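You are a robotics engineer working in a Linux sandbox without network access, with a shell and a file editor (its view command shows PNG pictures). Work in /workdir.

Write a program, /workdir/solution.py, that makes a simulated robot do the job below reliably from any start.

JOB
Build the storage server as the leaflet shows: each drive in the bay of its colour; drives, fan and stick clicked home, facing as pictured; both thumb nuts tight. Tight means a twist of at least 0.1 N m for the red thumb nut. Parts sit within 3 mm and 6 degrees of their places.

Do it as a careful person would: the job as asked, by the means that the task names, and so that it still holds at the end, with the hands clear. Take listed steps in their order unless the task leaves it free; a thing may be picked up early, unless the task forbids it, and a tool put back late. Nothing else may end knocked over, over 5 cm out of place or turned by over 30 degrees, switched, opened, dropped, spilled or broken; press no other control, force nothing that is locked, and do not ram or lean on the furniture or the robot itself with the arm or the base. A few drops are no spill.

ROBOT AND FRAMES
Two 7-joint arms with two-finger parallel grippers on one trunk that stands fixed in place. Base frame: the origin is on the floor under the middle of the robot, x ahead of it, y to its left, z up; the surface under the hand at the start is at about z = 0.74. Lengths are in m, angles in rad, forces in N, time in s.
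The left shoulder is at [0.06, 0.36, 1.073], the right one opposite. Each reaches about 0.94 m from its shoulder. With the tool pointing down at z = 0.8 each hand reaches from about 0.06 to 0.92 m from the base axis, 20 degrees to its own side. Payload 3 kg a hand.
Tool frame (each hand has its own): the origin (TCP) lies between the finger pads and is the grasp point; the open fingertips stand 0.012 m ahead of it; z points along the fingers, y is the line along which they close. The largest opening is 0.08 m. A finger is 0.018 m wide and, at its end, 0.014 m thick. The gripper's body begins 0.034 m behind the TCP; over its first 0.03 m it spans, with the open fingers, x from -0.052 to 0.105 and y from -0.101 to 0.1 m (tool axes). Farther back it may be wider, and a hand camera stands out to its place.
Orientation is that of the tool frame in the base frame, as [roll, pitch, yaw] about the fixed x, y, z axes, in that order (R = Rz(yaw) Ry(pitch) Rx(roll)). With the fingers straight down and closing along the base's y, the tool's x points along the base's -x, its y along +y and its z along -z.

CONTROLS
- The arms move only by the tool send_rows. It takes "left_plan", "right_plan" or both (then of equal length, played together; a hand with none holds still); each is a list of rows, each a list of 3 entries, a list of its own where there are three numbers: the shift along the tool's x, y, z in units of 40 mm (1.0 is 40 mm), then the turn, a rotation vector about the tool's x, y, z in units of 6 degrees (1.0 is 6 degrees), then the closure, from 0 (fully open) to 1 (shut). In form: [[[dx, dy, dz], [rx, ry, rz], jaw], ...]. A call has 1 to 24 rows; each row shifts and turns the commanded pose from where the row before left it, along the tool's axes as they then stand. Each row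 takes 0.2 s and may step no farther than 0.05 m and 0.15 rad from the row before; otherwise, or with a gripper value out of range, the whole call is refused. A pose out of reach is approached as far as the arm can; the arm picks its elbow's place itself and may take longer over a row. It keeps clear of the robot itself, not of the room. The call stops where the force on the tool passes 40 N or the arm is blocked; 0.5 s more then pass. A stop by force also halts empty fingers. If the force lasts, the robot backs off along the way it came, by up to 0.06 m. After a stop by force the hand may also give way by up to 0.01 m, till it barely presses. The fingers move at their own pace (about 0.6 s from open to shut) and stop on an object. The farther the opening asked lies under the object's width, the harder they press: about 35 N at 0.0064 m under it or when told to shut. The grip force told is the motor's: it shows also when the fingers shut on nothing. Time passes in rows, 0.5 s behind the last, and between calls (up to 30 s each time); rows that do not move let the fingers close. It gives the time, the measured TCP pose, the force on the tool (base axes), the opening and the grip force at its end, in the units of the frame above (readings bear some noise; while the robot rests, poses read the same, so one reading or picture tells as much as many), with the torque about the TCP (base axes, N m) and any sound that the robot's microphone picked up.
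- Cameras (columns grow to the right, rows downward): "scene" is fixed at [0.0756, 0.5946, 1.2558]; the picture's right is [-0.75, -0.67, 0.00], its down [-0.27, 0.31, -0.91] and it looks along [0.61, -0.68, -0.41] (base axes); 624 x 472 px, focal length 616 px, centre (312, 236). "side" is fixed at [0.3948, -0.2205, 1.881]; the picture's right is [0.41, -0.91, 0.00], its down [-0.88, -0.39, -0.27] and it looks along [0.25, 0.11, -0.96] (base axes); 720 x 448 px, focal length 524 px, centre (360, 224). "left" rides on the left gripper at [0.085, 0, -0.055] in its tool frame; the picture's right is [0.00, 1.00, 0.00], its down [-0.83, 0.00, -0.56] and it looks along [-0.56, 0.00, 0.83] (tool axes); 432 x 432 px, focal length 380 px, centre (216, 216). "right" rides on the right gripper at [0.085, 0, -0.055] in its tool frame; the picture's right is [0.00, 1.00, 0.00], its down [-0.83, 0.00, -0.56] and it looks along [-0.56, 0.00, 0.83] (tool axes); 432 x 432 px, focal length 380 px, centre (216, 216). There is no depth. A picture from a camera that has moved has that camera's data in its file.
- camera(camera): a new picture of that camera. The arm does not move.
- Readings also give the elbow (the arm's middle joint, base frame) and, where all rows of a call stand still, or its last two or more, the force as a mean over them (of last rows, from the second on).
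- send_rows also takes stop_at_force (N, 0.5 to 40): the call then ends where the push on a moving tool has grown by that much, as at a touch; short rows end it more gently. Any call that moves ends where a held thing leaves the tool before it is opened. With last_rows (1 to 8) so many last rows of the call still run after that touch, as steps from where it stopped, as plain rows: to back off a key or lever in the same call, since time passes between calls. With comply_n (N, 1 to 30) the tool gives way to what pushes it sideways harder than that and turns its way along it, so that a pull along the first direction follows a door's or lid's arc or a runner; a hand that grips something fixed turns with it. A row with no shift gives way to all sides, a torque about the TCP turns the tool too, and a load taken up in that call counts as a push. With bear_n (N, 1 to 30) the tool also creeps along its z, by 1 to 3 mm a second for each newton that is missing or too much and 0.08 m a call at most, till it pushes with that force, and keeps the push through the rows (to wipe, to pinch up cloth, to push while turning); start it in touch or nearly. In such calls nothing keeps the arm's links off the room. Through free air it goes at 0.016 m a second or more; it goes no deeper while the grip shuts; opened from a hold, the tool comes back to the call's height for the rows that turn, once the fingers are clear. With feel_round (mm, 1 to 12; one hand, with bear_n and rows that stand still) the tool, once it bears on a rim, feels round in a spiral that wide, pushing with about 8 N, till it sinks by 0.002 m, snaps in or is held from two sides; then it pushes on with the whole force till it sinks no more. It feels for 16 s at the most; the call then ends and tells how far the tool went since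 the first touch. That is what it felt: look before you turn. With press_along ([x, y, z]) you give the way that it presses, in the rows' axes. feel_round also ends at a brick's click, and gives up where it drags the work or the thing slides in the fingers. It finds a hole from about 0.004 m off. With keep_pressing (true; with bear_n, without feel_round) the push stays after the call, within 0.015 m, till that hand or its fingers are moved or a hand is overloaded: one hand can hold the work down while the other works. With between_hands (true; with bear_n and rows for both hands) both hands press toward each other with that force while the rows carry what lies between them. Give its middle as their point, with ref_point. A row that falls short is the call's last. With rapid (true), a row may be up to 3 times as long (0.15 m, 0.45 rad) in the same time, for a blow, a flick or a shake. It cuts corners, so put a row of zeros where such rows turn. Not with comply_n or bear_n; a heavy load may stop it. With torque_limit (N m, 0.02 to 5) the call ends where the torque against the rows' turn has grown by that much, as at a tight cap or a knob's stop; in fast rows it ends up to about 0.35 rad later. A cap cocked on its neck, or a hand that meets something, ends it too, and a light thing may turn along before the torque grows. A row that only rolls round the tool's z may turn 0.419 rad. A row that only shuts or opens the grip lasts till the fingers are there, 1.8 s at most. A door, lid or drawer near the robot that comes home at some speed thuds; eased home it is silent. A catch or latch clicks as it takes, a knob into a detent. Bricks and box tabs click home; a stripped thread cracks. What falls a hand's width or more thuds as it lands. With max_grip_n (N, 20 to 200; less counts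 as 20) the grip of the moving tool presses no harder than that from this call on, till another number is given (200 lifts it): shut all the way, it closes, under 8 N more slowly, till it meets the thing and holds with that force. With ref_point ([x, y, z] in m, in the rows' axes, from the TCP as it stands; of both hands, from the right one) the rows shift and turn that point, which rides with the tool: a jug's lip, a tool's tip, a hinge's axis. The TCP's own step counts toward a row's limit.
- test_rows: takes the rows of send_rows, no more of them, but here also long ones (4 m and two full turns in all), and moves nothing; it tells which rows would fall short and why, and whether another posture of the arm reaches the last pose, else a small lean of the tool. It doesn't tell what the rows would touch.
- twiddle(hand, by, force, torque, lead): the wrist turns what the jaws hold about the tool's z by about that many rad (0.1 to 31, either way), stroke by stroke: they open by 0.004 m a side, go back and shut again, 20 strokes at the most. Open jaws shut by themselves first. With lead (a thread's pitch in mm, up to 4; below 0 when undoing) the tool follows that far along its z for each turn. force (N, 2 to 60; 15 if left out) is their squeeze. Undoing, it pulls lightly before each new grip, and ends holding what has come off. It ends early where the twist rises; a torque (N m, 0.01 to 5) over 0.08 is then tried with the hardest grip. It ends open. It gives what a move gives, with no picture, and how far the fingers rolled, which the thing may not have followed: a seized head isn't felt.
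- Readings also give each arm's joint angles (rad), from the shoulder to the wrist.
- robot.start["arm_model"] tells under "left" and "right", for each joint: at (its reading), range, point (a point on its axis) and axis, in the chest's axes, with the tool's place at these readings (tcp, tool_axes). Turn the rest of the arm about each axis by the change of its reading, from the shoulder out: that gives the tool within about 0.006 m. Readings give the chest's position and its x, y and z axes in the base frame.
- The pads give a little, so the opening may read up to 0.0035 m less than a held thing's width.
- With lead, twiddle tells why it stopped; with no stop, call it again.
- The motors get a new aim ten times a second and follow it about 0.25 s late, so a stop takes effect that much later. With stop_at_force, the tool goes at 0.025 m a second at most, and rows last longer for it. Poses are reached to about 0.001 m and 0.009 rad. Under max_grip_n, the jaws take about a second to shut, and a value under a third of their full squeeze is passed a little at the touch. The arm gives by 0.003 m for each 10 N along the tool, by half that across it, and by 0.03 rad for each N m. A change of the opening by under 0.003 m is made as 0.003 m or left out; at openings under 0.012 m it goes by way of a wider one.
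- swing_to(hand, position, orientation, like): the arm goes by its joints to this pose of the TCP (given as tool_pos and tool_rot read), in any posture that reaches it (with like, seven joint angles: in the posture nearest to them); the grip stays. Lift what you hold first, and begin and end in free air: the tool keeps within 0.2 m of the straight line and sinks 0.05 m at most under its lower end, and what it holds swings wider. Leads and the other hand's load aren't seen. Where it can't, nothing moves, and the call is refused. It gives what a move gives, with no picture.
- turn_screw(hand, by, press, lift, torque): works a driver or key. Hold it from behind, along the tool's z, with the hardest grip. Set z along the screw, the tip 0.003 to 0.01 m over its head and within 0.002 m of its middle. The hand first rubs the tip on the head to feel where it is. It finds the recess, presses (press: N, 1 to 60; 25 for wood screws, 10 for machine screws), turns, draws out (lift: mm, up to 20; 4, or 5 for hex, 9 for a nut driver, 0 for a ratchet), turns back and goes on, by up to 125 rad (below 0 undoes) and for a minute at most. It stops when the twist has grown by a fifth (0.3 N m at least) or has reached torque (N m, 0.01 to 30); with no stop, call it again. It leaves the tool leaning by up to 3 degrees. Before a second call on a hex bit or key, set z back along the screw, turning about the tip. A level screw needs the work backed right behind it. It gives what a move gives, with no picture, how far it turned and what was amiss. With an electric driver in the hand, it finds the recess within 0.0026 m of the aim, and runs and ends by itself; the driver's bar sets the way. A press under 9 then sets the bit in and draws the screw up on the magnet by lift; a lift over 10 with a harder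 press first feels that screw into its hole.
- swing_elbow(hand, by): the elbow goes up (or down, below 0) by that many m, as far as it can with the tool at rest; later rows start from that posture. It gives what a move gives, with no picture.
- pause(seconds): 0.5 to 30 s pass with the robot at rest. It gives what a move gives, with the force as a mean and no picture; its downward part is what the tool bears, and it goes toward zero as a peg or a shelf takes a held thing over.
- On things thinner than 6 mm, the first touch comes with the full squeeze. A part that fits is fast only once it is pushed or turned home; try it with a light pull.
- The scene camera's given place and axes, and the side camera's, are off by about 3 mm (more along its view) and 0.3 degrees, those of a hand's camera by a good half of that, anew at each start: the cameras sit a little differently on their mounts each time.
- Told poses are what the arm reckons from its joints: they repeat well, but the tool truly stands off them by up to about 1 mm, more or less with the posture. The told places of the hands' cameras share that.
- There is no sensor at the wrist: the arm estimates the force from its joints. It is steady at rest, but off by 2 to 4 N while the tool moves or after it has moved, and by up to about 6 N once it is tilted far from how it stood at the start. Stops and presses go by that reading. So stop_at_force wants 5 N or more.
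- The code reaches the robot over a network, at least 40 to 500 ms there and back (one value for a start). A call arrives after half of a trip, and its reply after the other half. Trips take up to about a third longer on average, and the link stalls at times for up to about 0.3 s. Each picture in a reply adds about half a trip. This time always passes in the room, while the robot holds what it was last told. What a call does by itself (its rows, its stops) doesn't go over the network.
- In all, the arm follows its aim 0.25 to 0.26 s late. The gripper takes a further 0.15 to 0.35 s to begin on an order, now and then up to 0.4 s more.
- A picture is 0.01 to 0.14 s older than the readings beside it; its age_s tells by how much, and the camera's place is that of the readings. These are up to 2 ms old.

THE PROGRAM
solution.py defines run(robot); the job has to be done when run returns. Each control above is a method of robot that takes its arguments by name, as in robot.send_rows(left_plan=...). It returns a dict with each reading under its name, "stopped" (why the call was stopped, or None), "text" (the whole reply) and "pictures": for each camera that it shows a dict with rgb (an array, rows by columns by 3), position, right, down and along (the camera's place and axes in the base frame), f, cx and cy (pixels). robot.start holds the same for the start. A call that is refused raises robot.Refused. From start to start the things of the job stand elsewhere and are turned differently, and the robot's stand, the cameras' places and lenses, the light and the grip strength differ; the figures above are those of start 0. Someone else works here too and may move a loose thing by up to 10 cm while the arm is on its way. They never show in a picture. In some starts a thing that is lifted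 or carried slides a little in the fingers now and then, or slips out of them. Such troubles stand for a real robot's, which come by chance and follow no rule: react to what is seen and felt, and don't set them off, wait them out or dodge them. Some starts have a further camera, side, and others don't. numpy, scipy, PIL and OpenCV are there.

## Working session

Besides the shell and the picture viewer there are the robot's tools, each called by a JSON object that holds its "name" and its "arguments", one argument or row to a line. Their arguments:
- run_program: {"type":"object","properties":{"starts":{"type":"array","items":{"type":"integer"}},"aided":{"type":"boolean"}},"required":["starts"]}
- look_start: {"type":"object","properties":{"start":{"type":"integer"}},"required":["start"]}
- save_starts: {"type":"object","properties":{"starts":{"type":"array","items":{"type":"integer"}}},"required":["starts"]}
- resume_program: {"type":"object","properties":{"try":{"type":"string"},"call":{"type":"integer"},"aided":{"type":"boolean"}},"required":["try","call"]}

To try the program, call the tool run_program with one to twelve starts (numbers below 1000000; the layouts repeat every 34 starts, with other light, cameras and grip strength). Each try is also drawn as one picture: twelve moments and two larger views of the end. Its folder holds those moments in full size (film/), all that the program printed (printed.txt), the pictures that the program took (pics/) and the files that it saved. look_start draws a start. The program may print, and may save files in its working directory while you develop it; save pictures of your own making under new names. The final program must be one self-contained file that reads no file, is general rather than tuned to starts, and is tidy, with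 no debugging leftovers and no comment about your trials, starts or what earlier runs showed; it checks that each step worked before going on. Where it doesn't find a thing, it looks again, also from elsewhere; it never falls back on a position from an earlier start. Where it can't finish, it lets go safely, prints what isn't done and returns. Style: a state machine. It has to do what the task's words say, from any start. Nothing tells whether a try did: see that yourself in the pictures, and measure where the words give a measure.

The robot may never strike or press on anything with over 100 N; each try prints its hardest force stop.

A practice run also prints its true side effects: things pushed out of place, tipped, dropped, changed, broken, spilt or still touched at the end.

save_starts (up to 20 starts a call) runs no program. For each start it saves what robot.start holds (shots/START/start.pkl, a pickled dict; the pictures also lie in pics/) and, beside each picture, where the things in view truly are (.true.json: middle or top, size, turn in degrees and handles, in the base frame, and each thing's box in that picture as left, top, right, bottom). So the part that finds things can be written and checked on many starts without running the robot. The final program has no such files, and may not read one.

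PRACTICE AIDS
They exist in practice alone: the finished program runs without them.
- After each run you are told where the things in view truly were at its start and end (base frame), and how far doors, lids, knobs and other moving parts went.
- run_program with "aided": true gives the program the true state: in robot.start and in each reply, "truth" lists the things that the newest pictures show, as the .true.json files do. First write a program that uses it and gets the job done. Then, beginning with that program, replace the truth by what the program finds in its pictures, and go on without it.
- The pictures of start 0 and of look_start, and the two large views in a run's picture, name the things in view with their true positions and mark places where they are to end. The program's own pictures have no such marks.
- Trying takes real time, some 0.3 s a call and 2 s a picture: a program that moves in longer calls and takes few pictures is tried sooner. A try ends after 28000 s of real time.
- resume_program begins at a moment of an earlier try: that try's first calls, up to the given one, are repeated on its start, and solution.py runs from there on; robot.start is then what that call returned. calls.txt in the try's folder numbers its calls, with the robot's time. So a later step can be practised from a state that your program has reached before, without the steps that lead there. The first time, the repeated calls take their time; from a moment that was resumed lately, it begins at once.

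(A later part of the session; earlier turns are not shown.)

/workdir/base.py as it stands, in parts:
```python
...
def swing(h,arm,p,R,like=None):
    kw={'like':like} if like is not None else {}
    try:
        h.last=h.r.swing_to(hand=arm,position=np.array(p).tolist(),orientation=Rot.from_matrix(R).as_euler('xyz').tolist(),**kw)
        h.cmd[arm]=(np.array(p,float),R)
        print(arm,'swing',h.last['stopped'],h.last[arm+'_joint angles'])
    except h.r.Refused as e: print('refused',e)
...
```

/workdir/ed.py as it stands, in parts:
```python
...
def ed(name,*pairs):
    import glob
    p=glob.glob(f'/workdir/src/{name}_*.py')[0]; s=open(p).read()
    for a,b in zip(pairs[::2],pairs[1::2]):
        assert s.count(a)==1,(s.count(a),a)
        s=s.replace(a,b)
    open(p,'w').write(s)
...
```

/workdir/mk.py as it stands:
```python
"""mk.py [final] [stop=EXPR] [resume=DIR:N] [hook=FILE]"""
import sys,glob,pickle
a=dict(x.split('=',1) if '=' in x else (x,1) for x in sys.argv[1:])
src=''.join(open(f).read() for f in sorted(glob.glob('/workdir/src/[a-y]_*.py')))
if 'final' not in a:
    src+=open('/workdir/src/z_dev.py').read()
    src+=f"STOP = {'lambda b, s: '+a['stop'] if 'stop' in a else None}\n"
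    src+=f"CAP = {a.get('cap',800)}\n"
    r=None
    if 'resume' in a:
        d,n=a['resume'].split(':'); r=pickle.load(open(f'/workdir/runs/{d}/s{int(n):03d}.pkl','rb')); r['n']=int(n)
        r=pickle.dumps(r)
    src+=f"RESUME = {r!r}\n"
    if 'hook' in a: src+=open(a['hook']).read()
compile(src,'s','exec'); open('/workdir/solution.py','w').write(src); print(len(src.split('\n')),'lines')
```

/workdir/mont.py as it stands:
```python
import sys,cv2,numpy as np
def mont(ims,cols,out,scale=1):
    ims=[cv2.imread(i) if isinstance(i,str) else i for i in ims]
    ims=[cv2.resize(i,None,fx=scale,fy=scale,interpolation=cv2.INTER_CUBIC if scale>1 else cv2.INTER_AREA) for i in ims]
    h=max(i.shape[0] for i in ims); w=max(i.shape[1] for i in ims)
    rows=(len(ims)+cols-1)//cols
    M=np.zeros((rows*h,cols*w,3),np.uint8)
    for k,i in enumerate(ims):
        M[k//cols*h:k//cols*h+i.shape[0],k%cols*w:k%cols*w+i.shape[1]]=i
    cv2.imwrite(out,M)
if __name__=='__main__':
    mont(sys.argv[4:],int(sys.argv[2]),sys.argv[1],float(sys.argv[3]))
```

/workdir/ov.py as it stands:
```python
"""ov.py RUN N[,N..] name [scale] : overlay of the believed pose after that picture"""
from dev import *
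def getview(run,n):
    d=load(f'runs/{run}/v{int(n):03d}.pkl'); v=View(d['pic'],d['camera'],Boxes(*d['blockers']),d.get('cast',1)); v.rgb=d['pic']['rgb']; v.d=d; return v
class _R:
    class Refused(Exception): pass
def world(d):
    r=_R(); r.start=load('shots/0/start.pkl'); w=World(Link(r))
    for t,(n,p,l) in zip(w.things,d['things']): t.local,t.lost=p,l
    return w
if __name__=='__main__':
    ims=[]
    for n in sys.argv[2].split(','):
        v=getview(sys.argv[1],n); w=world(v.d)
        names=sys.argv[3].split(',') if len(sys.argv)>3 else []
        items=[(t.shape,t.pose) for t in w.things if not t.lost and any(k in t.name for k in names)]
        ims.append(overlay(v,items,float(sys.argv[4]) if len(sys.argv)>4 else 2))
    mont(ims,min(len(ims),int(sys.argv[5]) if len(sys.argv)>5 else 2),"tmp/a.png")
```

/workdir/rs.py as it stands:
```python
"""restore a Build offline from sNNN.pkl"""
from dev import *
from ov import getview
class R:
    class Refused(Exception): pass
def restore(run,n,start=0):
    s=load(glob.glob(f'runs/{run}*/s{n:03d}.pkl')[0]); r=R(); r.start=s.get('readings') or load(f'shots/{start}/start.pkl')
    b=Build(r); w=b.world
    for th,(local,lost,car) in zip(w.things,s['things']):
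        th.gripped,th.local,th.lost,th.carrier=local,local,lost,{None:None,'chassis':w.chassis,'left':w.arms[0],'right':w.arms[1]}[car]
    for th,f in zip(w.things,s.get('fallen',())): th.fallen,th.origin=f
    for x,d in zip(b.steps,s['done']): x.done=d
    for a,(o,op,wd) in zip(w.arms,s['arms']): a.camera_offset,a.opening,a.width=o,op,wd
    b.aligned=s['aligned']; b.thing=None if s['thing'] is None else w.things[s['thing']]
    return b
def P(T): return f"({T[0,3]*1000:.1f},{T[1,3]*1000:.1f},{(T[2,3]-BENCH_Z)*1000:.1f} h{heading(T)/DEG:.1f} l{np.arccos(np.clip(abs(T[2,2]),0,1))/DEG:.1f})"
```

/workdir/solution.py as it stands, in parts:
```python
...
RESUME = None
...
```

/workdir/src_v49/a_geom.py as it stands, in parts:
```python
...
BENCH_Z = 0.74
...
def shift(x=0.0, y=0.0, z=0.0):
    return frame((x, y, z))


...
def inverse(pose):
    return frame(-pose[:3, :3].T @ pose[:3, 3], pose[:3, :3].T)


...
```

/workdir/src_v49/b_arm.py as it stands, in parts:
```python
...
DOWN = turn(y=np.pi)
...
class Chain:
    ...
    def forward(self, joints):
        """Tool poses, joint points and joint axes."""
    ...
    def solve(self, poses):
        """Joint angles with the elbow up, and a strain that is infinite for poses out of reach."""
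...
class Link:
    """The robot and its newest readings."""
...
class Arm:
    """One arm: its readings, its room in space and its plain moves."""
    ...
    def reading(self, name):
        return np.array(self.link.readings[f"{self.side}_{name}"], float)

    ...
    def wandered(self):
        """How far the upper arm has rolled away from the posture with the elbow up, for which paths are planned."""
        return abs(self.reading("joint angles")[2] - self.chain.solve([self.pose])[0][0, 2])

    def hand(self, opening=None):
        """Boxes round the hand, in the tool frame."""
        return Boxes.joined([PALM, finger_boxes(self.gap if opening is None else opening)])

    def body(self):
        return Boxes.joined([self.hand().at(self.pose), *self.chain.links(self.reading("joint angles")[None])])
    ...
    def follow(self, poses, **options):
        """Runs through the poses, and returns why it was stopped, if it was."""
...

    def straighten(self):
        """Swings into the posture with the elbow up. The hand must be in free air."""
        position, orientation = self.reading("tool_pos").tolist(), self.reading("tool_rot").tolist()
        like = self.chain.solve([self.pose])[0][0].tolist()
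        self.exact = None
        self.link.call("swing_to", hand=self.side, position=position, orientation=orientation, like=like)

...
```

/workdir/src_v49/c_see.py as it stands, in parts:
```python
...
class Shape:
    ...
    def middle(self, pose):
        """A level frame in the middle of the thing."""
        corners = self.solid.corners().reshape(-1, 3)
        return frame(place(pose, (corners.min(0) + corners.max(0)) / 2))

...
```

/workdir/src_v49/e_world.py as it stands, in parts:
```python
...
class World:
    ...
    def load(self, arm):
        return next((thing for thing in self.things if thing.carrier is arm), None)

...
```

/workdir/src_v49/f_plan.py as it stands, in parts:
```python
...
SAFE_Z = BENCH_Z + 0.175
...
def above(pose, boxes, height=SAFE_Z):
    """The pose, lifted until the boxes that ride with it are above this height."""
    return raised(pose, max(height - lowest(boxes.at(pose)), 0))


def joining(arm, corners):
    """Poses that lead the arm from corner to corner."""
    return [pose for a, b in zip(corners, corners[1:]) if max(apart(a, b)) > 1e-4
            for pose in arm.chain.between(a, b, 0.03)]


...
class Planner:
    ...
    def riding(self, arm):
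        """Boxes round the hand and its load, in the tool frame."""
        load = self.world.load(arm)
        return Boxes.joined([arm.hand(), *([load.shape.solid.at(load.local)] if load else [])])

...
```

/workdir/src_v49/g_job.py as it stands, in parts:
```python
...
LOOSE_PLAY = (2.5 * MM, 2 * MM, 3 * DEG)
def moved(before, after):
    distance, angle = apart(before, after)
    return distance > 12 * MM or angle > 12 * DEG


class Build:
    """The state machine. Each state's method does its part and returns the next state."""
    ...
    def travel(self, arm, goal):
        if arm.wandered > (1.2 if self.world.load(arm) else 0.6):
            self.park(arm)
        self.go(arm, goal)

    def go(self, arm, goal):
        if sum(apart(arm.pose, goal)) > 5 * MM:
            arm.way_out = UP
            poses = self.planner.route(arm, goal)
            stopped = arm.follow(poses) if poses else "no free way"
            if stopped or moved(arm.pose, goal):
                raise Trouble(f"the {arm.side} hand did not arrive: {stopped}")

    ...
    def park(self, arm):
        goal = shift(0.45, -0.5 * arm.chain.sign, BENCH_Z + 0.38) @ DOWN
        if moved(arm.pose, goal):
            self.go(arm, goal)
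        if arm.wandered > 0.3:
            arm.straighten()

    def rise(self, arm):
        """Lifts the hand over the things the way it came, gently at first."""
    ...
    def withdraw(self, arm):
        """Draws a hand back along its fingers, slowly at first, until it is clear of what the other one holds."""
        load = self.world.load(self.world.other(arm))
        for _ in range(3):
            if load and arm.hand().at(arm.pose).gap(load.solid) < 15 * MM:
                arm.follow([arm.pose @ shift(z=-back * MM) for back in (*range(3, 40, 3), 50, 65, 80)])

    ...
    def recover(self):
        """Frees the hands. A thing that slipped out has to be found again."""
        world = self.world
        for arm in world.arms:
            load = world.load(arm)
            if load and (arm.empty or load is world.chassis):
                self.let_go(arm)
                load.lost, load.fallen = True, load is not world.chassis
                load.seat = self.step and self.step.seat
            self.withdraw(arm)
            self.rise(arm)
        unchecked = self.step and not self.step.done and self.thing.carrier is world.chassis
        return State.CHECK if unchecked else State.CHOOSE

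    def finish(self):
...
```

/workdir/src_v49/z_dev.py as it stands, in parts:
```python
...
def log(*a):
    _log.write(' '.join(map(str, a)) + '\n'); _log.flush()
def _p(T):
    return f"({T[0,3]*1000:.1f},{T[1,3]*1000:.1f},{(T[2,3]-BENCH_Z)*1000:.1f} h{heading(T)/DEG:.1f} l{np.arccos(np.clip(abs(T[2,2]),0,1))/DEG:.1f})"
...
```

```bash
cd /workdir && cat ed.py && python - <<'E'
import pickle,numpy as np
s=pickle.load(open('shots/0/start.pkl','rb'))
print(np.round(s['arm_model']['left']['range'],2).tolist())
print(np.round(s['arm_model']['right']['range'],2).tolist())
E
grep -n "^CHOOSE\|plan " runs/057_start1157/log.txt | sed -n 1,40p | cut -c1-200; tail -3 runs/057_start1157/log.txt | cut -c1-200
```

```text
"""tiny exact-replace helper"""
def ed(name,*pairs):
    import glob
    p=glob.glob(f'/workdir/src/{name}_*.py')[0]; s=open(p).read()
    for a,b in zip(pairs[::2],pairs[1::2]):
        assert s.count(a)==1,(s.count(a),a)
        s=s.replace(a,b)
    open(p,'w').write(s)
def cut(name,start,end,new):
    import glob
    p=glob.glob(f'/workdir/src/{name}_*.py')[0]; s=open(p).read()
    assert s.count(start)==1,(s.count(start),start)
    i=s.index(start); j=s.index(end,i+len(start)) if end else len(s)
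    open(p,'w').write(s[:i]+new+s[j:])
[[-2.86, 2.86], [-1.73, 1.73], [-2.86, 2.86], [0.1, 3.04], [-2.86, 2.86], [-0.58, 3.12], [-3.65, 2.08]]
[[-2.86, 2.86], [-1.73, 1.73], [-2.86, 2.86], [0.1, 3.04], [-2.86, 2.86], [-0.58, 3.12], [-3.65, 2.08]]
34:CHOOSE 
35:   plan thumb nut relay right cost0.76 tool(643.4,-252.5,13.5 h-120.0 l0.0) goal(648.6,-571.7,0.0 h-90.0 l0.0)  3.5s
62:CHOOSE 
79:CHOOSE 
96:CHOOSE 
97:   plan blue drive seat right cost1.66 tool(658.7,159.4,90.3 h-90.3 l15.8) goal(673.7,-179.7,30.1 h-85.8 l0.4)  0.8s
128:CHOOSE 
129:   plan green drive seat right cost0.92 tool(658.0,65.7,90.6 h-90.1 l14.8) goal(671.3,-147.8,29.5 h-85.8 l0.1)  0.8s
164:CHOOSE 
165:   plan yellow drive seat left cost0.04 tool(658.9,206.2,90.6 h90.2 l1.3) goal(669.2,-115.6,29.1 h-85.7 l0.2)  0.8s
198:CHOOSE 
199:   plan red drive seat left cost0.05 tool(658.5,112.2,90.1 h90.0 l0.4) goal(665.7,-82.1,28.3 h-85.8 l0.2)  0.9s
235:CHOOSE 
236:   plan fan relay left cost2.60 tool(867.0,243.9,29.1 h-68.5 l29.7) goalFalse via (721.3,4.7,308.5 h120.6 l70.0) tool(678.9,-19.5,308.0 h-180.0 l62.0) 1.2s
264:CHOOSE 
265:   plan fan relay right cost0.00 tool(680.6,-20.3,307.0 h-179.0 l62.0) goal(653.6,298.5,0.0 h0.0 l0.0) via (696.6,-28.5,260.1 h-0.6 l48.7) tool(680.3,19.9,305.0 h69.9 l48.7) 1.4s
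280:CHOOSE 
281:   plan fan relay left cost0.00 tool(679.8,20.0,303.9 h69.3 l48.6) goal(653.6,298.5,0.0 h0.0 l0.0)  1.0s
297:CHOOSE 
298:   plan fan seat left cost2.67 tool(654.7,260.8,78.3 h90.0 l44.8) goal(676.8,-218.4,41.7 h-85.8 l0.1)  1.0s
341:CHOOSE 
342:   plan dust filter seat left cost0.13 tool(750.5,145.4,94.2 h-179.4 l0.8) goal(663.7,-46.4,29.6 h-85.6 l0.1)  0.9s
382:CHOOSE 
383:   plan side panel seat right cost0.05 tool(686.0,-492.0,98.5 h-90.2 l0.1) goal(723.0,-127.9,29.4 h-85.8 l0.0)  1.0s
421:CHOOSE 
422:   plan side panel seat right cost0.05 tool(637.2,-491.9,98.4 h-90.2 l0.2) goal(617.4,-135.2,29.4 h-85.8 l0.2)  0.9s
460:CHOOSE 
461:   plan lid seat right cost0.61 tool(829.8,-445.6,22.1 h-83.2 l0.0) goal(670.1,-131.3,133.2 h-85.6 l0.1)  1.0s
488:CHOOSE 
489:   plan thumb nut seat right cost0.75 tool(647.1,-573.2,13.5 h-135.1 l0.0) goal(679.1,-248.0,137.7 h-85.6 l0.1)  2.7s
522:CHOOSE 
523:   plan thumb nut seat left cost0.78 tool(577.0,176.9,13.5 h105.0 l0.0) goal(661.0,-15.2,138.9 h-85.7 l0.5)  4.2s
558:CHOOSE 
559:   plan boot stick seat left cost1.33 tool(759.4,205.7,39.2 h-6.8 l34.4) goal(595.7,-220.2,28.0 h-85.9 l0.1)  0.2s
591:CHOOSE 
   #358 t1308 l 24  p[499.4 252.1 315.9] F[-0.6 -1.5  0.5] gap22.0/0  J [0.33, -0.36, -0.07, 2.55, -0.13, 0.77, -0.71]
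   #359 t1311 l 12  p[449.  499.1 380.8] F[-1.  -2.2  0.6] gap22.0/0  J [-0.03, -0.47, -0.27, 2.4, -0.13, 1.2, -0.23]
END done=12 real 1620s cpu 86s sim 1311s
```

```bash
cd /workdir && python - <<'E'
from ed import *
ed('b','''        return abs(self.reading("joint angles")[2] - self.chain.solve([self.pose])[0][0, 2])
''','''        return abs(self.reading("joint angles")[2] - self.chain.solve([self.pose])[0][0, 2])

    @property
    def flipped(self):
        """Whether the forearm has rolled over while the wrist was straight. The wrist can then hardly bend."""
        return abs(self.reading("joint angles")[4]) > 2
''',
'''    def straighten(self):
        """Swings into the posture with the elbow up. The hand must be in free air."""
        position, orientation = self.reading("tool_pos").tolist(), self.reading("tool_rot").tolist()
        like = self.chain.solve([self.pose])[0][0].tolist()
''','''    def swing(self, goal):
        """Swings to the goal, into the posture with the elbow up. The hand must be in free air."""
        position, orientation = goal[:3, 3].tolist(), Rotation.from_matrix(goal[:3, :3]).as_euler("xyz").tolist()
        like = self.chain.solve([goal])[0][0].tolist()
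''')
ed('g','''        if arm.wandered > (1.2 if self.world.load(arm) else 0.6):
''','''        if arm.flipped or arm.wandered > (1.2 if self.world.load(arm) else 0.6):
''','''        if moved(arm.pose, goal):
            self.go(arm, goal)
        if arm.wandered > 0.3:
            arm.straighten()
''','''        if arm.flipped:
            arm.follow(joining(arm, [arm.pose, above(arm.pose, self.planner.riding(arm), SAFE_Z + 0.13)]))
        elif moved(arm.pose, goal):
            self.go(arm, goal)
        if arm.flipped or arm.wandered > 0.3:
            arm.swing(goal)
''','''            self.withdraw(arm)
            self.rise(arm)
        unchecked''','''            self.withdraw(arm)
            self.rise(arm)
            if arm.flipped:
                self.park(arm)
        unchecked''')
E
cat > h11.py <<'E'

_ch0 = Build.choose
def _ch1(self):
    Build.choose = _ch0
    w = self.world; arm = w.arms[0]; fan = w.fan
    grips = [g for g in fan.grips if abs(g.width - 0.025) < 1e-3]
    g = min(grips, key=lambda g: np.linalg.norm(fan.shape.middle(arm.pose @ inverse(g.pose))[:3, 3] - [0.846, 0.22, 0.966]) + 0.02 * (1 - (arm.pose @ inverse(g.pose))[2, 2]))
    fan.carrier, fan.local, fan.fallen, fan.play = arm, inverse(g.pose), True, LOOSE_PLAY
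    fan.origin = shift(0.85, 0.285, BENCH_Z)
    arm.width, arm.opening = 0.025, 0.017
    w.arms[1].opening = min(w.arms[1].gap, 0.08)
    self.thing, self.step = fan, self.steps[4]
    log('fan', _p(fan.shape.middle(fan.pose)), _p(fan.pose))
    return _ch0(self)
Build.choose = _ch1
E
ls runs/057_start1157/s*.pkl | head -8; grep -n "^CHOOSE" -B2 runs/057_start1157/log.txt | grep "#" | sed -n 1,16p | cut -c1-60; python mk.py resume=057_start1157:136 hook=h11.py "stop=b.steps[4].done" cap=160
```

```text
runs/057_start1157/s013.pkl
runs/057_start1157/s031.pkl
runs/057_start1157/s043.pkl
runs/057_start1157/s055.pkl
runs/057_start1157/s073.pkl
runs/057_start1157/s094.pkl
runs/057_start1157/s114.pkl
runs/057_start1157/s136.pkl
60-   #31 picture right
77-   #43 picture right
94-   #55 picture right
263-   #157 t462 l 24  p[447.9 499.9 381.1] F[ 0.9 -0.5  0.5
279-   #168 t490 r 22  p[ 450.2 -501.1  377.8] F[ 0.5  3.1 -
295-   #178 picture left
419-   #256 picture right
458-   #279 picture right
486-   #296 picture right
2612 lines
```

{"name": "resume_program", "arguments": {
  "try": "056_start1157",
  "call": 223
}}

```text
start 1157: the program ran to its end; ended at 718 s after 52 calls; force stops 0; side effects: none; picture: runs/059_start1157/film.png
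truly, at the start (base frame, m): server chassis middle [0.779, -0.148, 0.812], turned 77.0 degrees; dust filter middle [0.775, 0.145, 0.792], turned -90.0 degrees; clear side panel middle [0.636, -0.42, 0.795], turned -90.0 degrees; clear side panel middle [0.684, -0.42, 0.795], turned -90.0 degrees; server lid middle [0.828, -0.446, 0.754], turned -83.0 degrees; red taped drive middle [0.66, 0.111, 0.794], turned -90.0 degrees; yellow taped drive middle [0.66, 0.205, 0.794], turned -90.0 degrees; green taped drive middle [0.66, 0.064, 0.794], turned -90.0 degrees; blue taped drive middle [0.66, 0.158, 0.794], turned -90.0 degrees; server fan middle [0.87, 0.235, 0.755], turned 20.0 degrees; red thumb nut middle [0.642, -0.254, 0.747], turned 55.0 degrees; red thumb nut middle [0.578, 0.175, 0.747], turned -21.0 degrees; purple boot stick middle [0.76, 0.205, 0.765], turned -90.0 degrees
truly, at the end (base frame, m): server chassis middle [0.655, -0.131, 0.812], turned -86.0 degrees; dust filter middle [0.775, 0.145, 0.792], turned -90.0 degrees; clear side panel middle [0.636, -0.42, 0.795], turned -90.0 degrees; clear side panel middle [0.684, -0.42, 0.795], turned -90.0 degrees; server lid middle [0.828, -0.446, 0.754], turned -83.0 degrees; red taped drive middle [0.666, -0.083, 0.82], turned -86.0 degrees; yellow taped drive middle [0.668, -0.115, 0.82], turned -86.0 degrees; green taped drive middle [0.67, -0.146, 0.82], turned -86.0 degrees; blue taped drive middle [0.672, -0.178, 0.82], turned -86.0 degrees; server fan middle [0.812, 0.236, 0.756], turned -90.0 degrees; red thumb nut middle [0.688, -0.593, 0.747], turned 54.0 degrees; red thumb nut middle [0.578, 0.175, 0.747], turned -21.0 degrees; purple boot stick middle [0.76, 0.205, 0.765], turned -90.0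 degrees
HAND_OVER: swing_to was refused: it found no way there; nothing moved
RECOVER: swing_to was refused: it found no way there; nothing moved
RECOVER: swing_to was refused: it found no way there; nothing moved
RECOVER: swing_to was refused: it found no way there; nothing moved
RECOVER: swing_to was refused: it found no way there; nothing moved
RECOVER: swing_to was refused: it found no way there; nothing moved
RECOVER: swing_to was refused: it found no way there; nothing moved
RECOVER: swing_to was refused: it found no way there; nothing moved
RECOVER: swing_to was refused: it found no way there; nothing moved
RECOVER: swing_to was refused: it found no way there; nothing moved
RECOVER: swing_to was refused: it found no way there; nothing moved
RECOVER: swing_to was refused: it found no way there; nothing moved
RECOVER: swing_to was refused: it found no way there; nothing moved
RECOVER: swing_to was refused: it found no way there; nothing moved
RECOVER: swing_to was refused: it found no way there; nothing moved
RECOVER: swing_to was refused: it found no way there; nothing moved
RECOVER: swing_to was refused: it found no way there; nothing moved
RECOVER: swing_to was refused: it found no way there; nothing moved
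RECOVER: swing_to was refused: it found no way there; nothing moved
RECOVER: swing_to was refused: it found no way there; nothing moved
RECOVER: swing_to was refused: it found no way there; nothing moved
RECOVER: swing_to was refused: it found no way there; nothing moved
RECOVER: swing_to was refused: it found no way there; nothing moved
RECOVER: swing_to was refused: it found no way there; nothing moved
RECOVER: swing_to was refused: it found no way there; nothing moved
RECOVER: swing_to was refused: it found no way there; nothing moved
RECOVER: swing_to was refused: it found no way there; nothing moved
Not done: fan, dust filter, side panel, side panel, lid, thumb nut, thumb nut, boot stick
```

```bash
cd /workdir && sed -n 1,14p runs/059_start1157/log.txt | cut -c1-260; python - <<'E'
from ed import *
ed('b','''    def swing(self, goal):
        """Swings to the goal, into the posture with the elbow up. The hand must be in free air."""
        position, orientation = goal[:3, 3].tolist(), Rotation.from_matrix(goal[:3, :3]).as_euler("xyz").tolist()
        like = self.chain.solve([goal])[0][0].tolist()
''','''    def straighten(self):
        """Swings into the posture with the elbow up. The hand must be in free air."""
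        position, orientation = self.reading("tool_pos").tolist(), self.reading("tool_rot").tolist()
        like = self.chain.solve([self.pose])[0][0].tolist()
''')
ed('g','''        elif moved(arm.pose, goal):
            self.go(arm, goal)
        if arm.flipped or arm.wandered > 0.3:
            arm.swing(goal)
''','''            arm.straighten()
        if moved(arm.pose, goal):
            self.go(arm, goal)
        if arm.wandered > 0.3:
            arm.straighten()
''')
E
python mk.py resume=057_start1157:136 hook=h11.py "stop=b.steps[4].done" cap=160
```

```text
fan (846.0,219.6,227.0 h0.0 l0.0) (847.8,189.3,200.9 h137.8 l49.3)
CHOOSE 
   plan fan seat left cost0.00 tool(813.2,233.2,267.3 h62.2 l44.4) goal(676.8,-218.4,41.7 h-85.8 l0.1) via (680.0,21.7,225.7 h0.0 l19.5) tool(680.0,-31.5,298.1 h-90.0 l34.5) 0.2s
HAND_OVER fan
   #137 t675 l 5  p[813.  233.2 269.2] F[ 0.4 -0.2 -1.4] gap24.6/27 left hand out of reach, approached as far as the arm can: row 1 (row 1: joint 5, 6 at its end (1 is at the shoulder); short by 0.024 m and 0.0 rad) J [0.26, 0.83, -0.22, 0.98, -2.84, -0.57, 0.
TROUBLE swing_to was refused: it found no way there; nothing moved
RECOVER fan
   #138 t676 l 5  p[811.6 233.9 276.6] F[-0.2  0.1 -0.5] gap24.6/28 left hand out of reach, approached as far as the arm can: row 1 (row 1: joint 5, 6 at its end (1 is at the shoulder); short by 0.018 m and 0.0 rad) J [0.26, 0.82, -0.23, 0.99, -2.84, -0.57, 0.
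TROUBLE swing_to was refused: it found no way there; nothing moved
RECOVER fan
   #139 t677 l 4  p[810.1 233.8 286.1] F[-0.7  0.5 -0.2] gap24.6/28 left hand out of reach, approached as far as the arm can: row 1 (row 1: joint 5, 6 at its end (1 is at the shoulder); short by 0.021 m and 0.0 rad) J [0.26, 0.8, -0.23, 1.0, -2.83, -0.58, 0.95
TROUBLE swing_to was refused: it found no way there; nothing moved
RECOVER fan
   #140 t678 l 4  p[808.7 233.7 293.8] F[-1.  1.  0.] gap24.6/27 left hand out of reach, approached as far as the arm can: row 1 (row 1: joint 5, 6 at its end (1 is at the shoulder); short by 0.019 m and 0.0 rad) J [0.27, 0.78, -0.23, 1.02, -2.83, -0.57, 0.95]
2613 lines
```

{"name": "resume_program", "arguments": {
  "try": "056_start1157",
  "call": 223
}}

```text
start 1157: the program ran to its end; ended at 721 s after 49 calls; force stops 0; side effects: none; picture: runs/060_start1157/film.png
truly, at the start (base frame, m): server chassis middle [0.779, -0.148, 0.812], turned 77.0 degrees; dust filter middle [0.775, 0.145, 0.792], turned -90.0 degrees; clear side panel middle [0.636, -0.42, 0.795], turned -90.0 degrees; clear side panel middle [0.684, -0.42, 0.795], turned -90.0 degrees; server lid middle [0.828, -0.446, 0.754], turned -83.0 degrees; red taped drive middle [0.66, 0.111, 0.794], turned -90.0 degrees; yellow taped drive middle [0.66, 0.205, 0.794], turned -90.0 degrees; green taped drive middle [0.66, 0.064, 0.794], turned -90.0 degrees; blue taped drive middle [0.66, 0.158, 0.794], turned -90.0 degrees; server fan middle [0.87, 0.235, 0.755], turned 20.0 degrees; red thumb nut middle [0.642, -0.254, 0.747], turned 55.0 degrees; red thumb nut middle [0.578, 0.175, 0.747], turned -21.0 degrees; purple boot stick middle [0.76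, 0.205, 0.765], turned -90.0 degrees
truly, at the end (base frame, m): server chassis middle [0.655, -0.131, 0.812], turned -86.0 degrees; dust filter middle [0.775, 0.145, 0.792], turned -90.0 degrees; clear side panel middle [0.636, -0.42, 0.795], turned -90.0 degrees; clear side panel middle [0.684, -0.42, 0.795], turned -90.0 degrees; server lid middle [0.828, -0.446, 0.754], turned -83.0 degrees; red taped drive middle [0.666, -0.083, 0.82], turned -86.0 degrees; yellow taped drive middle [0.668, -0.115, 0.82], turned -86.0 degrees; green taped drive middle [0.67, -0.146, 0.82], turned -86.0 degrees; blue taped drive middle [0.672, -0.178, 0.82], turned -86.0 degrees; server fan middle [0.816, 0.228, 0.756], turned -114.0 degrees; red thumb nut middle [0.688, -0.593, 0.747], turned 54.0 degrees; red thumb nut middle [0.578, 0.175, 0.747], turned -21.0 degrees; purple boot stick middle [0.76, 0.205, 0.765], turned -90.0 degrees
HAND_OVER: swing_to was refused: it found no way there; nothing moved
RECOVER: swing_to was refused: it found no way there; nothing moved
RECOVER: swing_to was refused: it found no way there; nothing moved
RECOVER: swing_to was refused: it found no way there; nothing moved
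RECOVER: swing_to was refused: it found no way there; nothing moved
RECOVER: swing_to was refused: it found no way there; nothing moved
RECOVER: swing_to was refused: it found no way there; nothing moved
RECOVER: swing_to was refused: it found no way there; nothing moved
RECOVER: swing_to was refused: it found no way there; nothing moved
RECOVER: swing_to was refused: it found no way there; nothing moved
RECOVER: swing_to was refused: it found no way there; nothing moved
RECOVER: swing_to was refused: it found no way there; nothing moved
RECOVER: swing_to was refused: it found no way there; nothing moved
RECOVER: swing_to was refused: it found no way there; nothing moved
RECOVER: swing_to was refused: it found no way there; nothing moved
RECOVER: swing_to was refused: it found no way there; nothing moved
RECOVER: swing_to was refused: it found no way there; nothing moved
RECOVER: swing_to was refused: it found no way there; nothing moved
RECOVER: swing_to was refused: it found no way there; nothing moved
RECOVER: swing_to was refused: it found no way there; nothing moved
RECOVER: swing_to was refused: it found no way there; nothing moved
RECOVER: swing_to was refused: it found no way there; nothing moved
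RECOVER: swing_to was refused: it found no way there; nothing moved
RECOVER: swing_to was refused: it found no way there; nothing moved
RECOVER: swing_to was refused: it found no way there; nothing moved
RECOVER: swing_to was refused: it found no way there; nothing moved
RECOVER: swing_to was refused: it found no way there; nothing moved
Not done: fan, dust filter, side panel, side panel, lid, thumb nut, thumb nut, boot stick
```

```bash
cd /workdir && cat > h12.py <<'E'

def run(robot):
    global _log
    _log = open('log.txt', 'w')
    saved = pickle.loads(RESUME)
    if 'arm_model' not in robot.start: robot.start['arm_model'] = saved['model']
    link = Link(robot); arm = Arm(link, 'left'); arm.opening = 0.017
    np.set_printoptions(precision=2)
    J = lambda: arm.reading('joint angles')
    def glide(goal):
        q = J(); n = int(np.abs(goal - q).max() / 0.08) + 1
        tools = arm.chain.forward(np.linspace(q, goal, n + 1))[0]
        poses = [arm.pose @ inverse(tools[0]) @ t for t in tools[1:]]
        print('glide', goal, arm.follow(poses), J(), _p(arm.pose))
    print(J(), arm.chain.solve([arm.pose]))
    q = J(); q[5] = -0.3; q[1] -= 0.25; q[3] += 0.25; glide(q)
    for tgt in (-0.15, 0.0, 0.3, 0.6):
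        print(J(), arm.chain.solve([arm.pose]))
        try:
            arm.straighten(); print('swung', J()); break
        except Trouble as e: print(e)
        q = J(); q[5] = tgt; glide(q)
E
python mk.py resume=057_start1157:136 hook=h12.py
```

```text
2620 lines
```

{"name": "resume_program", "arguments": {
  "try": "056_start1157",
  "call": 223
}}

```text
start 1157: the program ran to its end; ended at 680 s after 8 calls; force stops 0; side effects: wnas fan is still touched; picture: runs/061_start1157/film.png
truly, at the start (base frame, m): server chassis middle [0.779, -0.148, 0.812], turned 77.0 degrees; dust filter middle [0.775, 0.145, 0.792], turned -90.0 degrees; clear side panel middle [0.636, -0.42, 0.795], turned -90.0 degrees; clear side panel middle [0.684, -0.42, 0.795], turned -90.0 degrees; server lid middle [0.828, -0.446, 0.754], turned -83.0 degrees; red taped drive middle [0.66, 0.111, 0.794], turned -90.0 degrees; yellow taped drive middle [0.66, 0.205, 0.794], turned -90.0 degrees; green taped drive middle [0.66, 0.064, 0.794], turned -90.0 degrees; blue taped drive middle [0.66, 0.158, 0.794], turned -90.0 degrees; server fan middle [0.87, 0.235, 0.755], turned 20.0 degrees; red thumb nut middle [0.642, -0.254, 0.747], turned 55.0 degrees; red thumb nut middle [0.578, 0.175, 0.747], turned -21.0 degrees; purple boot stick middle [0.76, 0.205, 0.765], turned -90.0 degrees
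truly, at the end (base frame, m): server chassis middle [0.655, -0.131, 0.812], turned -86.0 degrees; dust filter middle [0.775, 0.145, 0.792], turned -90.0 degrees; clear side panel middle [0.636, -0.42, 0.795], turned -90.0 degrees; clear side panel middle [0.684, -0.42, 0.795], turned -90.0 degrees; server lid middle [0.828, -0.446, 0.754], turned -83.0 degrees; red taped drive middle [0.666, -0.083, 0.82], turned -86.0 degrees; yellow taped drive middle [0.668, -0.115, 0.82], turned -86.0 degrees; green taped drive middle [0.67, -0.146, 0.82], turned -86.0 degrees; blue taped drive middle [0.672, -0.178, 0.82], turned -86.0 degrees; server fan middle [0.953, 0.298, 1.191], turned 99.0 degrees; red thumb nut middle [0.688, -0.593, 0.747], turned 54.0 degrees; red thumb nut middle [0.578, 0.175, 0.747], turned -21.0 degrees; purple boot stick middle [0.76, 0.205, 0.765], turned -90.0 degrees
[ 0.26  0.84 -0.22  0.98 -2.84 -0.57  0.95] (array([[ 0.16,  0.51,  0.01,  1.85,  0.02,  0.01, -2.02]]), array([0.16]))
glide [ 0.26  0.59 -0.22  1.23 -2.84 -0.3   0.95] None [ 0.27  0.59 -0.24  1.24 -2.79 -0.3   0.92] (822.7,258.3,362.4 h71.7 l59.5)
[ 0.27  0.59 -0.24  1.24 -2.79 -0.3   0.92] (array([[ 0.24,  0.43, -0.13,  1.88, -0.03, -0.2 , -1.89]]), array([0.33]))
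swing_to was refused: it found no way there; nothing moved
glide [ 0.27  0.59 -0.24  1.24 -2.79 -0.15  0.92] None [ 0.25  0.58 -0.24  1.25 -2.64 -0.14  0.76] (849.2,262.9,385.3 h76.7 l68.1)
[ 0.25  0.58 -0.24  1.25 -2.64 -0.14  0.76] (array([[ 0.33,  0.52, -0.25,  1.77,  0.  , -0.33, -1.87]]), array([0.53]))
swing_to was refused: it found no way there; nothing moved
glide [ 0.25  0.58 -0.24  1.25 -2.64  0.    0.76] None [ 0.18  0.57 -0.15  1.28 -2.58  0.03  0.65] (870.3,272.4,406.6 h82.7 l76.0)
[ 0.18  0.57 -0.15  1.28 -2.58  0.03  0.65] (array([[ 0.46,  0.63, -0.44,  1.67,  0.03, -0.42, -1.78]]), array([0.79]))
swing_to was refused: it found no way there; nothing moved
glide [ 0.18  0.57 -0.15  1.28 -2.58  0.3   0.65] None [ 0.19  0.57 -0.17  1.27 -2.58  0.29  0.65] (898.8,299.1,454.8 h96.2 l89.7)
[ 0.19  0.57 -0.17  1.27 -2.58  0.29  0.65] (array([[ 0.63,  0.87, -0.8 ,  1.46,  0.26, -0.51, -1.68]]), array([inf]))
swung [-0.06  0.56  0.17  1.3  -2.57  0.35  0.47]
```

```bash
cd /workdir && cat > tmp/flip.py <<'E'
from rs import *
np.set_printoptions(precision=2,suppress=True)
b=restore('057_start1157',136); arm=b.world.arms[0]; ch=arm.chain
q=np.array([0.26,0.84,-0.22,0.98,-2.84,-0.57,0.95])
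park=shift(0.45,0.5,BENCH_Z+0.38)@DOWN
for g in (ch.solve([ch.forward(q[None])[0][0]])[0][0], ch.solve([park])[0][0]):
    print(g)
    for t in ch.forward(np.linspace(q,g,9))[0]: print('  ',P(t),t[:3,2])
E
PYTHONPATH=$PYTHONPATH:. python tmp/flip.py
```

```text
[ 0.16  0.52  0.01  1.85  0.01  0.01 -2.02]
   (812.8,230.2,265.6 h61.6 l44.3) [ 0.69 -0.12 -0.72]
   (808.2,173.8,269.6 h55.5 l48.7) [ 0.69 -0.28 -0.66]
   (811.2,133.8,289.2 h53.4 l54.9) [ 0.73 -0.38 -0.57]
   (821.0,114.9,314.0 h54.9 l60.2) [ 0.77 -0.39 -0.5 ]
   (834.0,117.2,333.5 h58.5 l63.0) [ 0.82 -0.35 -0.45]
   (844.7,136.9,340.1 h62.3 l62.4) [ 0.84 -0.28 -0.46]
   (847.5,167.3,330.0 h64.6 l58.5) [ 0.83 -0.2  -0.52]
   (837.7,200.7,303.8 h64.4 l52.1) [ 0.78 -0.14 -0.61]
   (812.8,230.2,265.6 h61.6 l44.3) [ 0.69 -0.12 -0.72]
[-0.34 -0.44 -0.    2.4  -0.    1.19 -0.34]
   (812.8,230.2,265.6 h61.6 l44.3) [ 0.69 -0.12 -0.72]
   (837.5,238.0,340.6 h73.0 l58.5) [ 0.83 -0.18 -0.52]
   (851.9,282.9,422.7 h87.3 l69.8) [ 0.94 -0.05 -0.35]
   (843.0,359.3,487.9 h104.3 l74.4) [ 0.94  0.19 -0.27]
   (802.8,447.3,519.3 h124.0 l70.6) [ 0.84  0.44 -0.33]
   (732.2,521.2,512.4 h145.0 l59.2) [ 0.63  0.58 -0.51]
   (640.4,559.3,475.4 h163.4 l42.4) [ 0.39  0.55 -0.74]
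   (541.4,551.1,425.1 h175.4 l22.1) [ 0.16  0.34 -0.93]
   (450.0,500.0,380.0 h-180.0 l0.0) [ 0.  0. -1.]
```

```bash
cd /workdir && cat > h12.py <<'E'

def run(robot):
    global _log
    _log = open('log.txt', 'w')
    saved = pickle.loads(RESUME)
    if 'arm_model' not in robot.start: robot.start['arm_model'] = saved['model']
    link = Link(robot); arm = Arm(link, 'left'); arm.opening = 0.017
    np.set_printoptions(precision=2)
    J = lambda: arm.reading('joint angles')
    def glide(goal):
        q = J(); n = int(np.abs(goal - q).max() / 0.08) + 1
        qs = np.linspace(q, goal, n + 1)
        tools = arm.chain.forward(qs)[0]
        poses = [arm.pose @ inverse(tools[0]) @ t for t in tools[1:]]
        for k in range(0, n, 6):
            print('glide', qs[1:][k:k + 6][-1], arm.follow(poses[k:k + 6]), J(), _p(arm.pose))
    park = shift(0.45, 0.5, BENCH_Z + 0.38) @ DOWN
    glide(arm.chain.solve([park])[0][0])
E
python mk.py resume=057_start1157:136 hook=h12.py
```

```text
2616 lines
```

{"name": "resume_program", "arguments": {
  "try": "056_start1157",
  "call": 223
}}

```text
start 1157: the program ran to its end; ended at 685 s after 6 calls; force stops 0; side effects: wnas fan is still touched; picture: runs/062_start1157/film.png
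truly, at the start (base frame, m): server chassis middle [0.779, -0.148, 0.812], turned 77.0 degrees; dust filter middle [0.775, 0.145, 0.792], turned -90.0 degrees; clear side panel middle [0.636, -0.42, 0.795], turned -90.0 degrees; clear side panel middle [0.684, -0.42, 0.795], turned -90.0 degrees; server lid middle [0.828, -0.446, 0.754], turned -83.0 degrees; red taped drive middle [0.66, 0.111, 0.794], turned -90.0 degrees; yellow taped drive middle [0.66, 0.205, 0.794], turned -90.0 degrees; green taped drive middle [0.66, 0.064, 0.794], turned -90.0 degrees; blue taped drive middle [0.66, 0.158, 0.794], turned -90.0 degrees; server fan middle [0.87, 0.235, 0.755], turned 20.0 degrees; red thumb nut middle [0.642, -0.254, 0.747], turned 55.0 degrees; red thumb nut middle [0.578, 0.175, 0.747], turned -21.0 degrees; purple boot stick middle [0.76, 0.205, 0.765], turned -90.0 degrees
truly, at the end (base frame, m): server chassis middle [0.655, -0.131, 0.812], turned -86.0 degrees; dust filter middle [0.775, 0.145, 0.792], turned -90.0 degrees; clear side panel middle [0.636, -0.42, 0.795], turned -90.0 degrees; clear side panel middle [0.684, -0.42, 0.795], turned -90.0 degrees; server lid middle [0.828, -0.446, 0.754], turned -83.0 degrees; red taped drive middle [0.666, -0.083, 0.82], turned -86.0 degrees; yellow taped drive middle [0.668, -0.115, 0.82], turned -86.0 degrees; green taped drive middle [0.67, -0.146, 0.82], turned -86.0 degrees; blue taped drive middle [0.672, -0.178, 0.82], turned -86.0 degrees; server fan middle [0.459, 0.5, 1.065], turned -90.0 degrees; red thumb nut middle [0.688, -0.593, 0.747], turned 54.0 degrees; red thumb nut middle [0.578, 0.175, 0.747], turned -21.0 degrees; purple boot stick middle [0.76, 0.205, 0.765], turned -90.0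 degrees
glide [ 0.16  0.62 -0.18  1.22 -2.37 -0.28  0.74] None [ 0.16  0.63 -0.18  1.2  -2.44 -0.28  0.82] (844.0,250.9,369.4 h77.9 l62.6)
glide [ 0.06  0.41 -0.15  1.45 -1.89  0.02  0.52] None [ 0.36  0.48 -0.55  1.36 -2.06 -0.11  0.86] (848.9,335.1,470.2 h98.3 l74.3)
glide [-0.04  0.2  -0.11  1.69 -1.42  0.31  0.31] None [ 0.5   0.25 -0.74  1.71 -1.23  0.2   0.23] (801.9,450.4,519.3 h124.4 l70.2)
glide [-0.14 -0.02 -0.07  1.92 -0.95  0.6   0.09] None [ 0.5  -0.02 -0.71  1.92 -0.96  0.61  0.1 ] (703.7,539.1,503.6 h151.8 l54.2)
glide [-0.24 -0.23 -0.04  2.16 -0.47  0.9  -0.13] None [ 0.52 -0.31 -0.72  2.14 -0.71  1.    0.02] (573.7,559.4,442.0 h172.4 l28.9)
glide [-0.34 -0.44 -0.    2.4  -0.    1.19 -0.34] None [ 0.51 -0.61 -0.73  2.37 -0.41  1.28  0.01] (450.4,500.5,379.3 h-179.9 l0.3)
```

```bash
cd /workdir && python - <<'E'
from ed import *
ed('b','''    def straighten(self):
''','''    def unwinding(self, goal):
        """The poses through which the joints go straight into the posture with the elbow up at the goal."""
        return self.chain.forward(np.linspace(self.reading("joint angles"), self.chain.solve([goal])[0][0], 40))[0][1:]

    def straighten(self):
''')
ed('g','''            arm.follow(joining(arm, [arm.pose, above(arm.pose, self.planner.riding(arm), SAFE_Z + 0.13)]))
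            arm.straighten()
''','''            riding = self.planner.riding(arm)
            arm.follow(joining(arm, [arm.pose, *(above(pose, riding) for pose in arm.unwinding(goal))]))
''')
E
python mk.py resume=057_start1157:136 hook=h11.py "stop=b.steps[4].done" cap=160
```

```text
2617 lines
```

{"name": "resume_program", "arguments": {
  "try": "056_start1157",
  "call": 223
}}

```text
start 1157: the program ran to its end; ended at 779 s after 31 calls; force stops 0; side effects: none; picture: runs/063_start1157/film.png
truly, at the start (base frame, m): server chassis middle [0.779, -0.148, 0.812], turned 77.0 degrees; dust filter middle [0.775, 0.145, 0.792], turned -90.0 degrees; clear side panel middle [0.636, -0.42, 0.795], turned -90.0 degrees; clear side panel middle [0.684, -0.42, 0.795], turned -90.0 degrees; server lid middle [0.828, -0.446, 0.754], turned -83.0 degrees; red taped drive middle [0.66, 0.111, 0.794], turned -90.0 degrees; yellow taped drive middle [0.66, 0.205, 0.794], turned -90.0 degrees; green taped drive middle [0.66, 0.064, 0.794], turned -90.0 degrees; blue taped drive middle [0.66, 0.158, 0.794], turned -90.0 degrees; server fan middle [0.87, 0.235, 0.755], turned 20.0 degrees; red thumb nut middle [0.642, -0.254, 0.747], turned 55.0 degrees; red thumb nut middle [0.578, 0.175, 0.747], turned -21.0 degrees; purple boot stick middle [0.76, 0.205, 0.765], turned -90.0 degrees
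truly, at the end (base frame, m): server chassis middle [0.655, -0.131, 0.812], turned -86.0 degrees; dust filter middle [0.775, 0.145, 0.792], turned -90.0 degrees; clear side panel middle [0.636, -0.42, 0.795], turned -90.0 degrees; clear side panel middle [0.684, -0.42, 0.795], turned -90.0 degrees; server lid middle [0.828, -0.446, 0.754], turned -83.0 degrees; red taped drive middle [0.666, -0.083, 0.82], turned -86.0 degrees; yellow taped drive middle [0.668, -0.114, 0.82], turned -86.0 degrees; green taped drive middle [0.67, -0.146, 0.82], turned -86.0 degrees; blue taped drive middle [0.672, -0.178, 0.82], turned -86.0 degrees; server fan middle [0.674, -0.217, 0.808], turned -86.0 degrees; red thumb nut middle [0.688, -0.593, 0.747], turned 54.0 degrees; red thumb nut middle [0.578, 0.175, 0.747], turned -21.0 degrees; purple boot stick middle [0.76, 0.205, 0.765], turned -90.0 degrees; leaflet middle [1.047, -0.058, 0.873], turned -88.0 degrees
```

```bash
cd /workdir && cp -r src src_v50 && cat runs/056_start1154/printed.txt | head -20; sed -n 222,300p runs/056_start1154/calls.txt | awk '{printf "%s:%s:%s ", $1,$2,substr($4,1,4)}'; echo; ls runs/056_start1154/pics | grep png | tr '\n' ' '; ls runs/057_start1154/s*.pkl | tr '\n' ' '; grep -n "plan side panel" -B3 runs/057_start1154/log.txt | cut -c1-170
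```

```text
CARRY: the side panel slipped out
Not done: side panel, lid, thumb nut, thumb nut, boot stick
222:647.3:send 223:649.0:send 224:651.4:send 225:652.9:send 226:655.5:send 227:658.1:send 228:660.3:send 229:660.4:came 230:665.5:send 231:665.6:came 232:669.6:send 233:669.9:came 234:672.8:send 235:674.0:send 236:676.2:send 237:677.4:send 238:678.7:send 239:680.9:send 240:684.9:send 241:690.4:send 242:693.8:send 243:693.9:came 244:696.5:send 245:696.6:came 246:702.1:send 247:705.6:send 248:711.1:send 249:714.5:send 250:714.6:came 251:717.0:send 252:717.1:came 253:730.3:send 254:730.4:came 255:733.6:send 256:733.7:came 257:736.7:send 258:738.1:send 259:740.3:send 260:743.6:send 261:755.5:send 262:761.5:send 263:766.1:send 264:768.0:send 265:768.8:send 266:770.0:send 267:771.4:send 268:774.6:send 269:775.6:send 270:775.8:came 271:782.0:send 272:782.2:came 273:787.8:send 274:793.2:send 275:797.5:send 276:799.1:send 277:802.1:send 278:808.1:send 279:812.8:send 280:814.4:send 281:815.2:send 282:816.4:send 283:817.8:send 284:821.0:send 285:822.1:send 286:822.2:came 287:828.5:send 288:828.6:came 289:834.2:send 290:839.7:send 291:844.9:send 292:846.5:send 293:849.6:send 294:855.6:send 295:860.0:send 296:861.8:send 297:862.6:send 298:863.9:send 299:865.1:send 300:868.3:send 
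000_left.png 000_right.png 000_scene.png 000_side.png 005_left.png 008_left.png 015_right.png 018_right.png 022_right.png 025_right.png 036_right.png 038_right.png 043_right.png 046_right.png 048_right.png 056_right.png 061_left.png 064_left.png 073_left.png 075_left.png 081_left.png 087_right.png 090_right.png 097_right.png 099_right.png 110_right.png 113_left.png 115_left.png 124_left.png 126_left.png 132_left.png 134_left.png 136_left.png 143_left.png 145_left.png 151_left.png 153_left.png 155_left.png 164_left.png 166_right.png 172_right.png 176_right.png 180_left.png 185_left.png 188_left.png 191_right.png 196_right.png 201_right.png 203_right.png 216_right.png 219_left.png 221_left.png 229_left.png 231_left.png 244_right.png 246_right.png 248_right.png 255_right.png 257_right.png 269_right.png 271_right.png 273_right.png 284_left.png 286_left.png 291_right.png 293_right.png 296_right.png 298_right.png 313_right.png 315_right.png 330_right.png 332_right.png 347_right.png 349_right.png 364_right.png 366_right.png 381_right.png 383_right.png 398_right.png 400_right.png 414_right.png 426_right.png 428_right.png 443_right.png 445_right.png 449_right.png runs/057_start1154/s013.pkl runs/057_start1154/s031.pkl runs/057_start1154/s041.pkl runs/057_start1154/s061.pkl runs/057_start1154/s082.pkl runs/057_start1154/s101.pkl runs/057_start1154/s118.pkl runs/057_start1154/s139.pkl runs/057_start1154/s150.pkl runs/057_start1154/s160.pkl runs/057_start1154/s177.pkl runs/057_start1154/s203.pkl runs/057_start1154/s226.pkl runs/057_start1154/s249.pkl runs/057_start1154/s266.pkl runs/057_start1154/s285.pkl runs/057_start1154/s306.pkl runs/057_start1154/s326.pkl 338-      refine chassis 0.55  (664.1,-128.5,0.0 h-90.3 l0.1) d[ 1.7 -0.2 -0.5][ 0.2 -0.1 -0.3] 0.0s
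339-      locate dust filter True [0.8] (665.2,-44.3,28.4 h-90.5 l1.3) d[0.9 0.7 0.5][ 0.4 -1.1 -0.2] 0.0s
340-CHOOSE 
341:   plan side panel seat right cost0.06 tool(684.4,-491.3,98.4 h-89.9 l0.1) goal(717.1,-128.7,28.1 h-90.3 l0.1)  0.7s
--
377-   #226 picture right
378-      refine chassis 0.54  (664.5,-127.5,-0.3 h-90.2 l0.1) d[ 0. -0.  0.][ 0.  -0.1  0. ] 0.1s
379-CHOOSE 
380:   plan side panel seat right cost0.05 tool(635.6,-491.3,98.3 h-89.9 l0.1) goal(611.4,-127.4,27.5 h-90.2 l0.1)  0.7s
```

```bash
cd /workdir && python - <<'E'
import cv2,numpy as np
from mont import mont
ims=[cv2.resize(cv2.imread(f'runs/056_start1154/pics/{n}_right.png'),None,fx=1.2,fy=1.2) for n in (244,246,248,269,271,273,291,293,296)]
mont(ims,3,'tmp/a.png')
E
```

```text
(no output)
```

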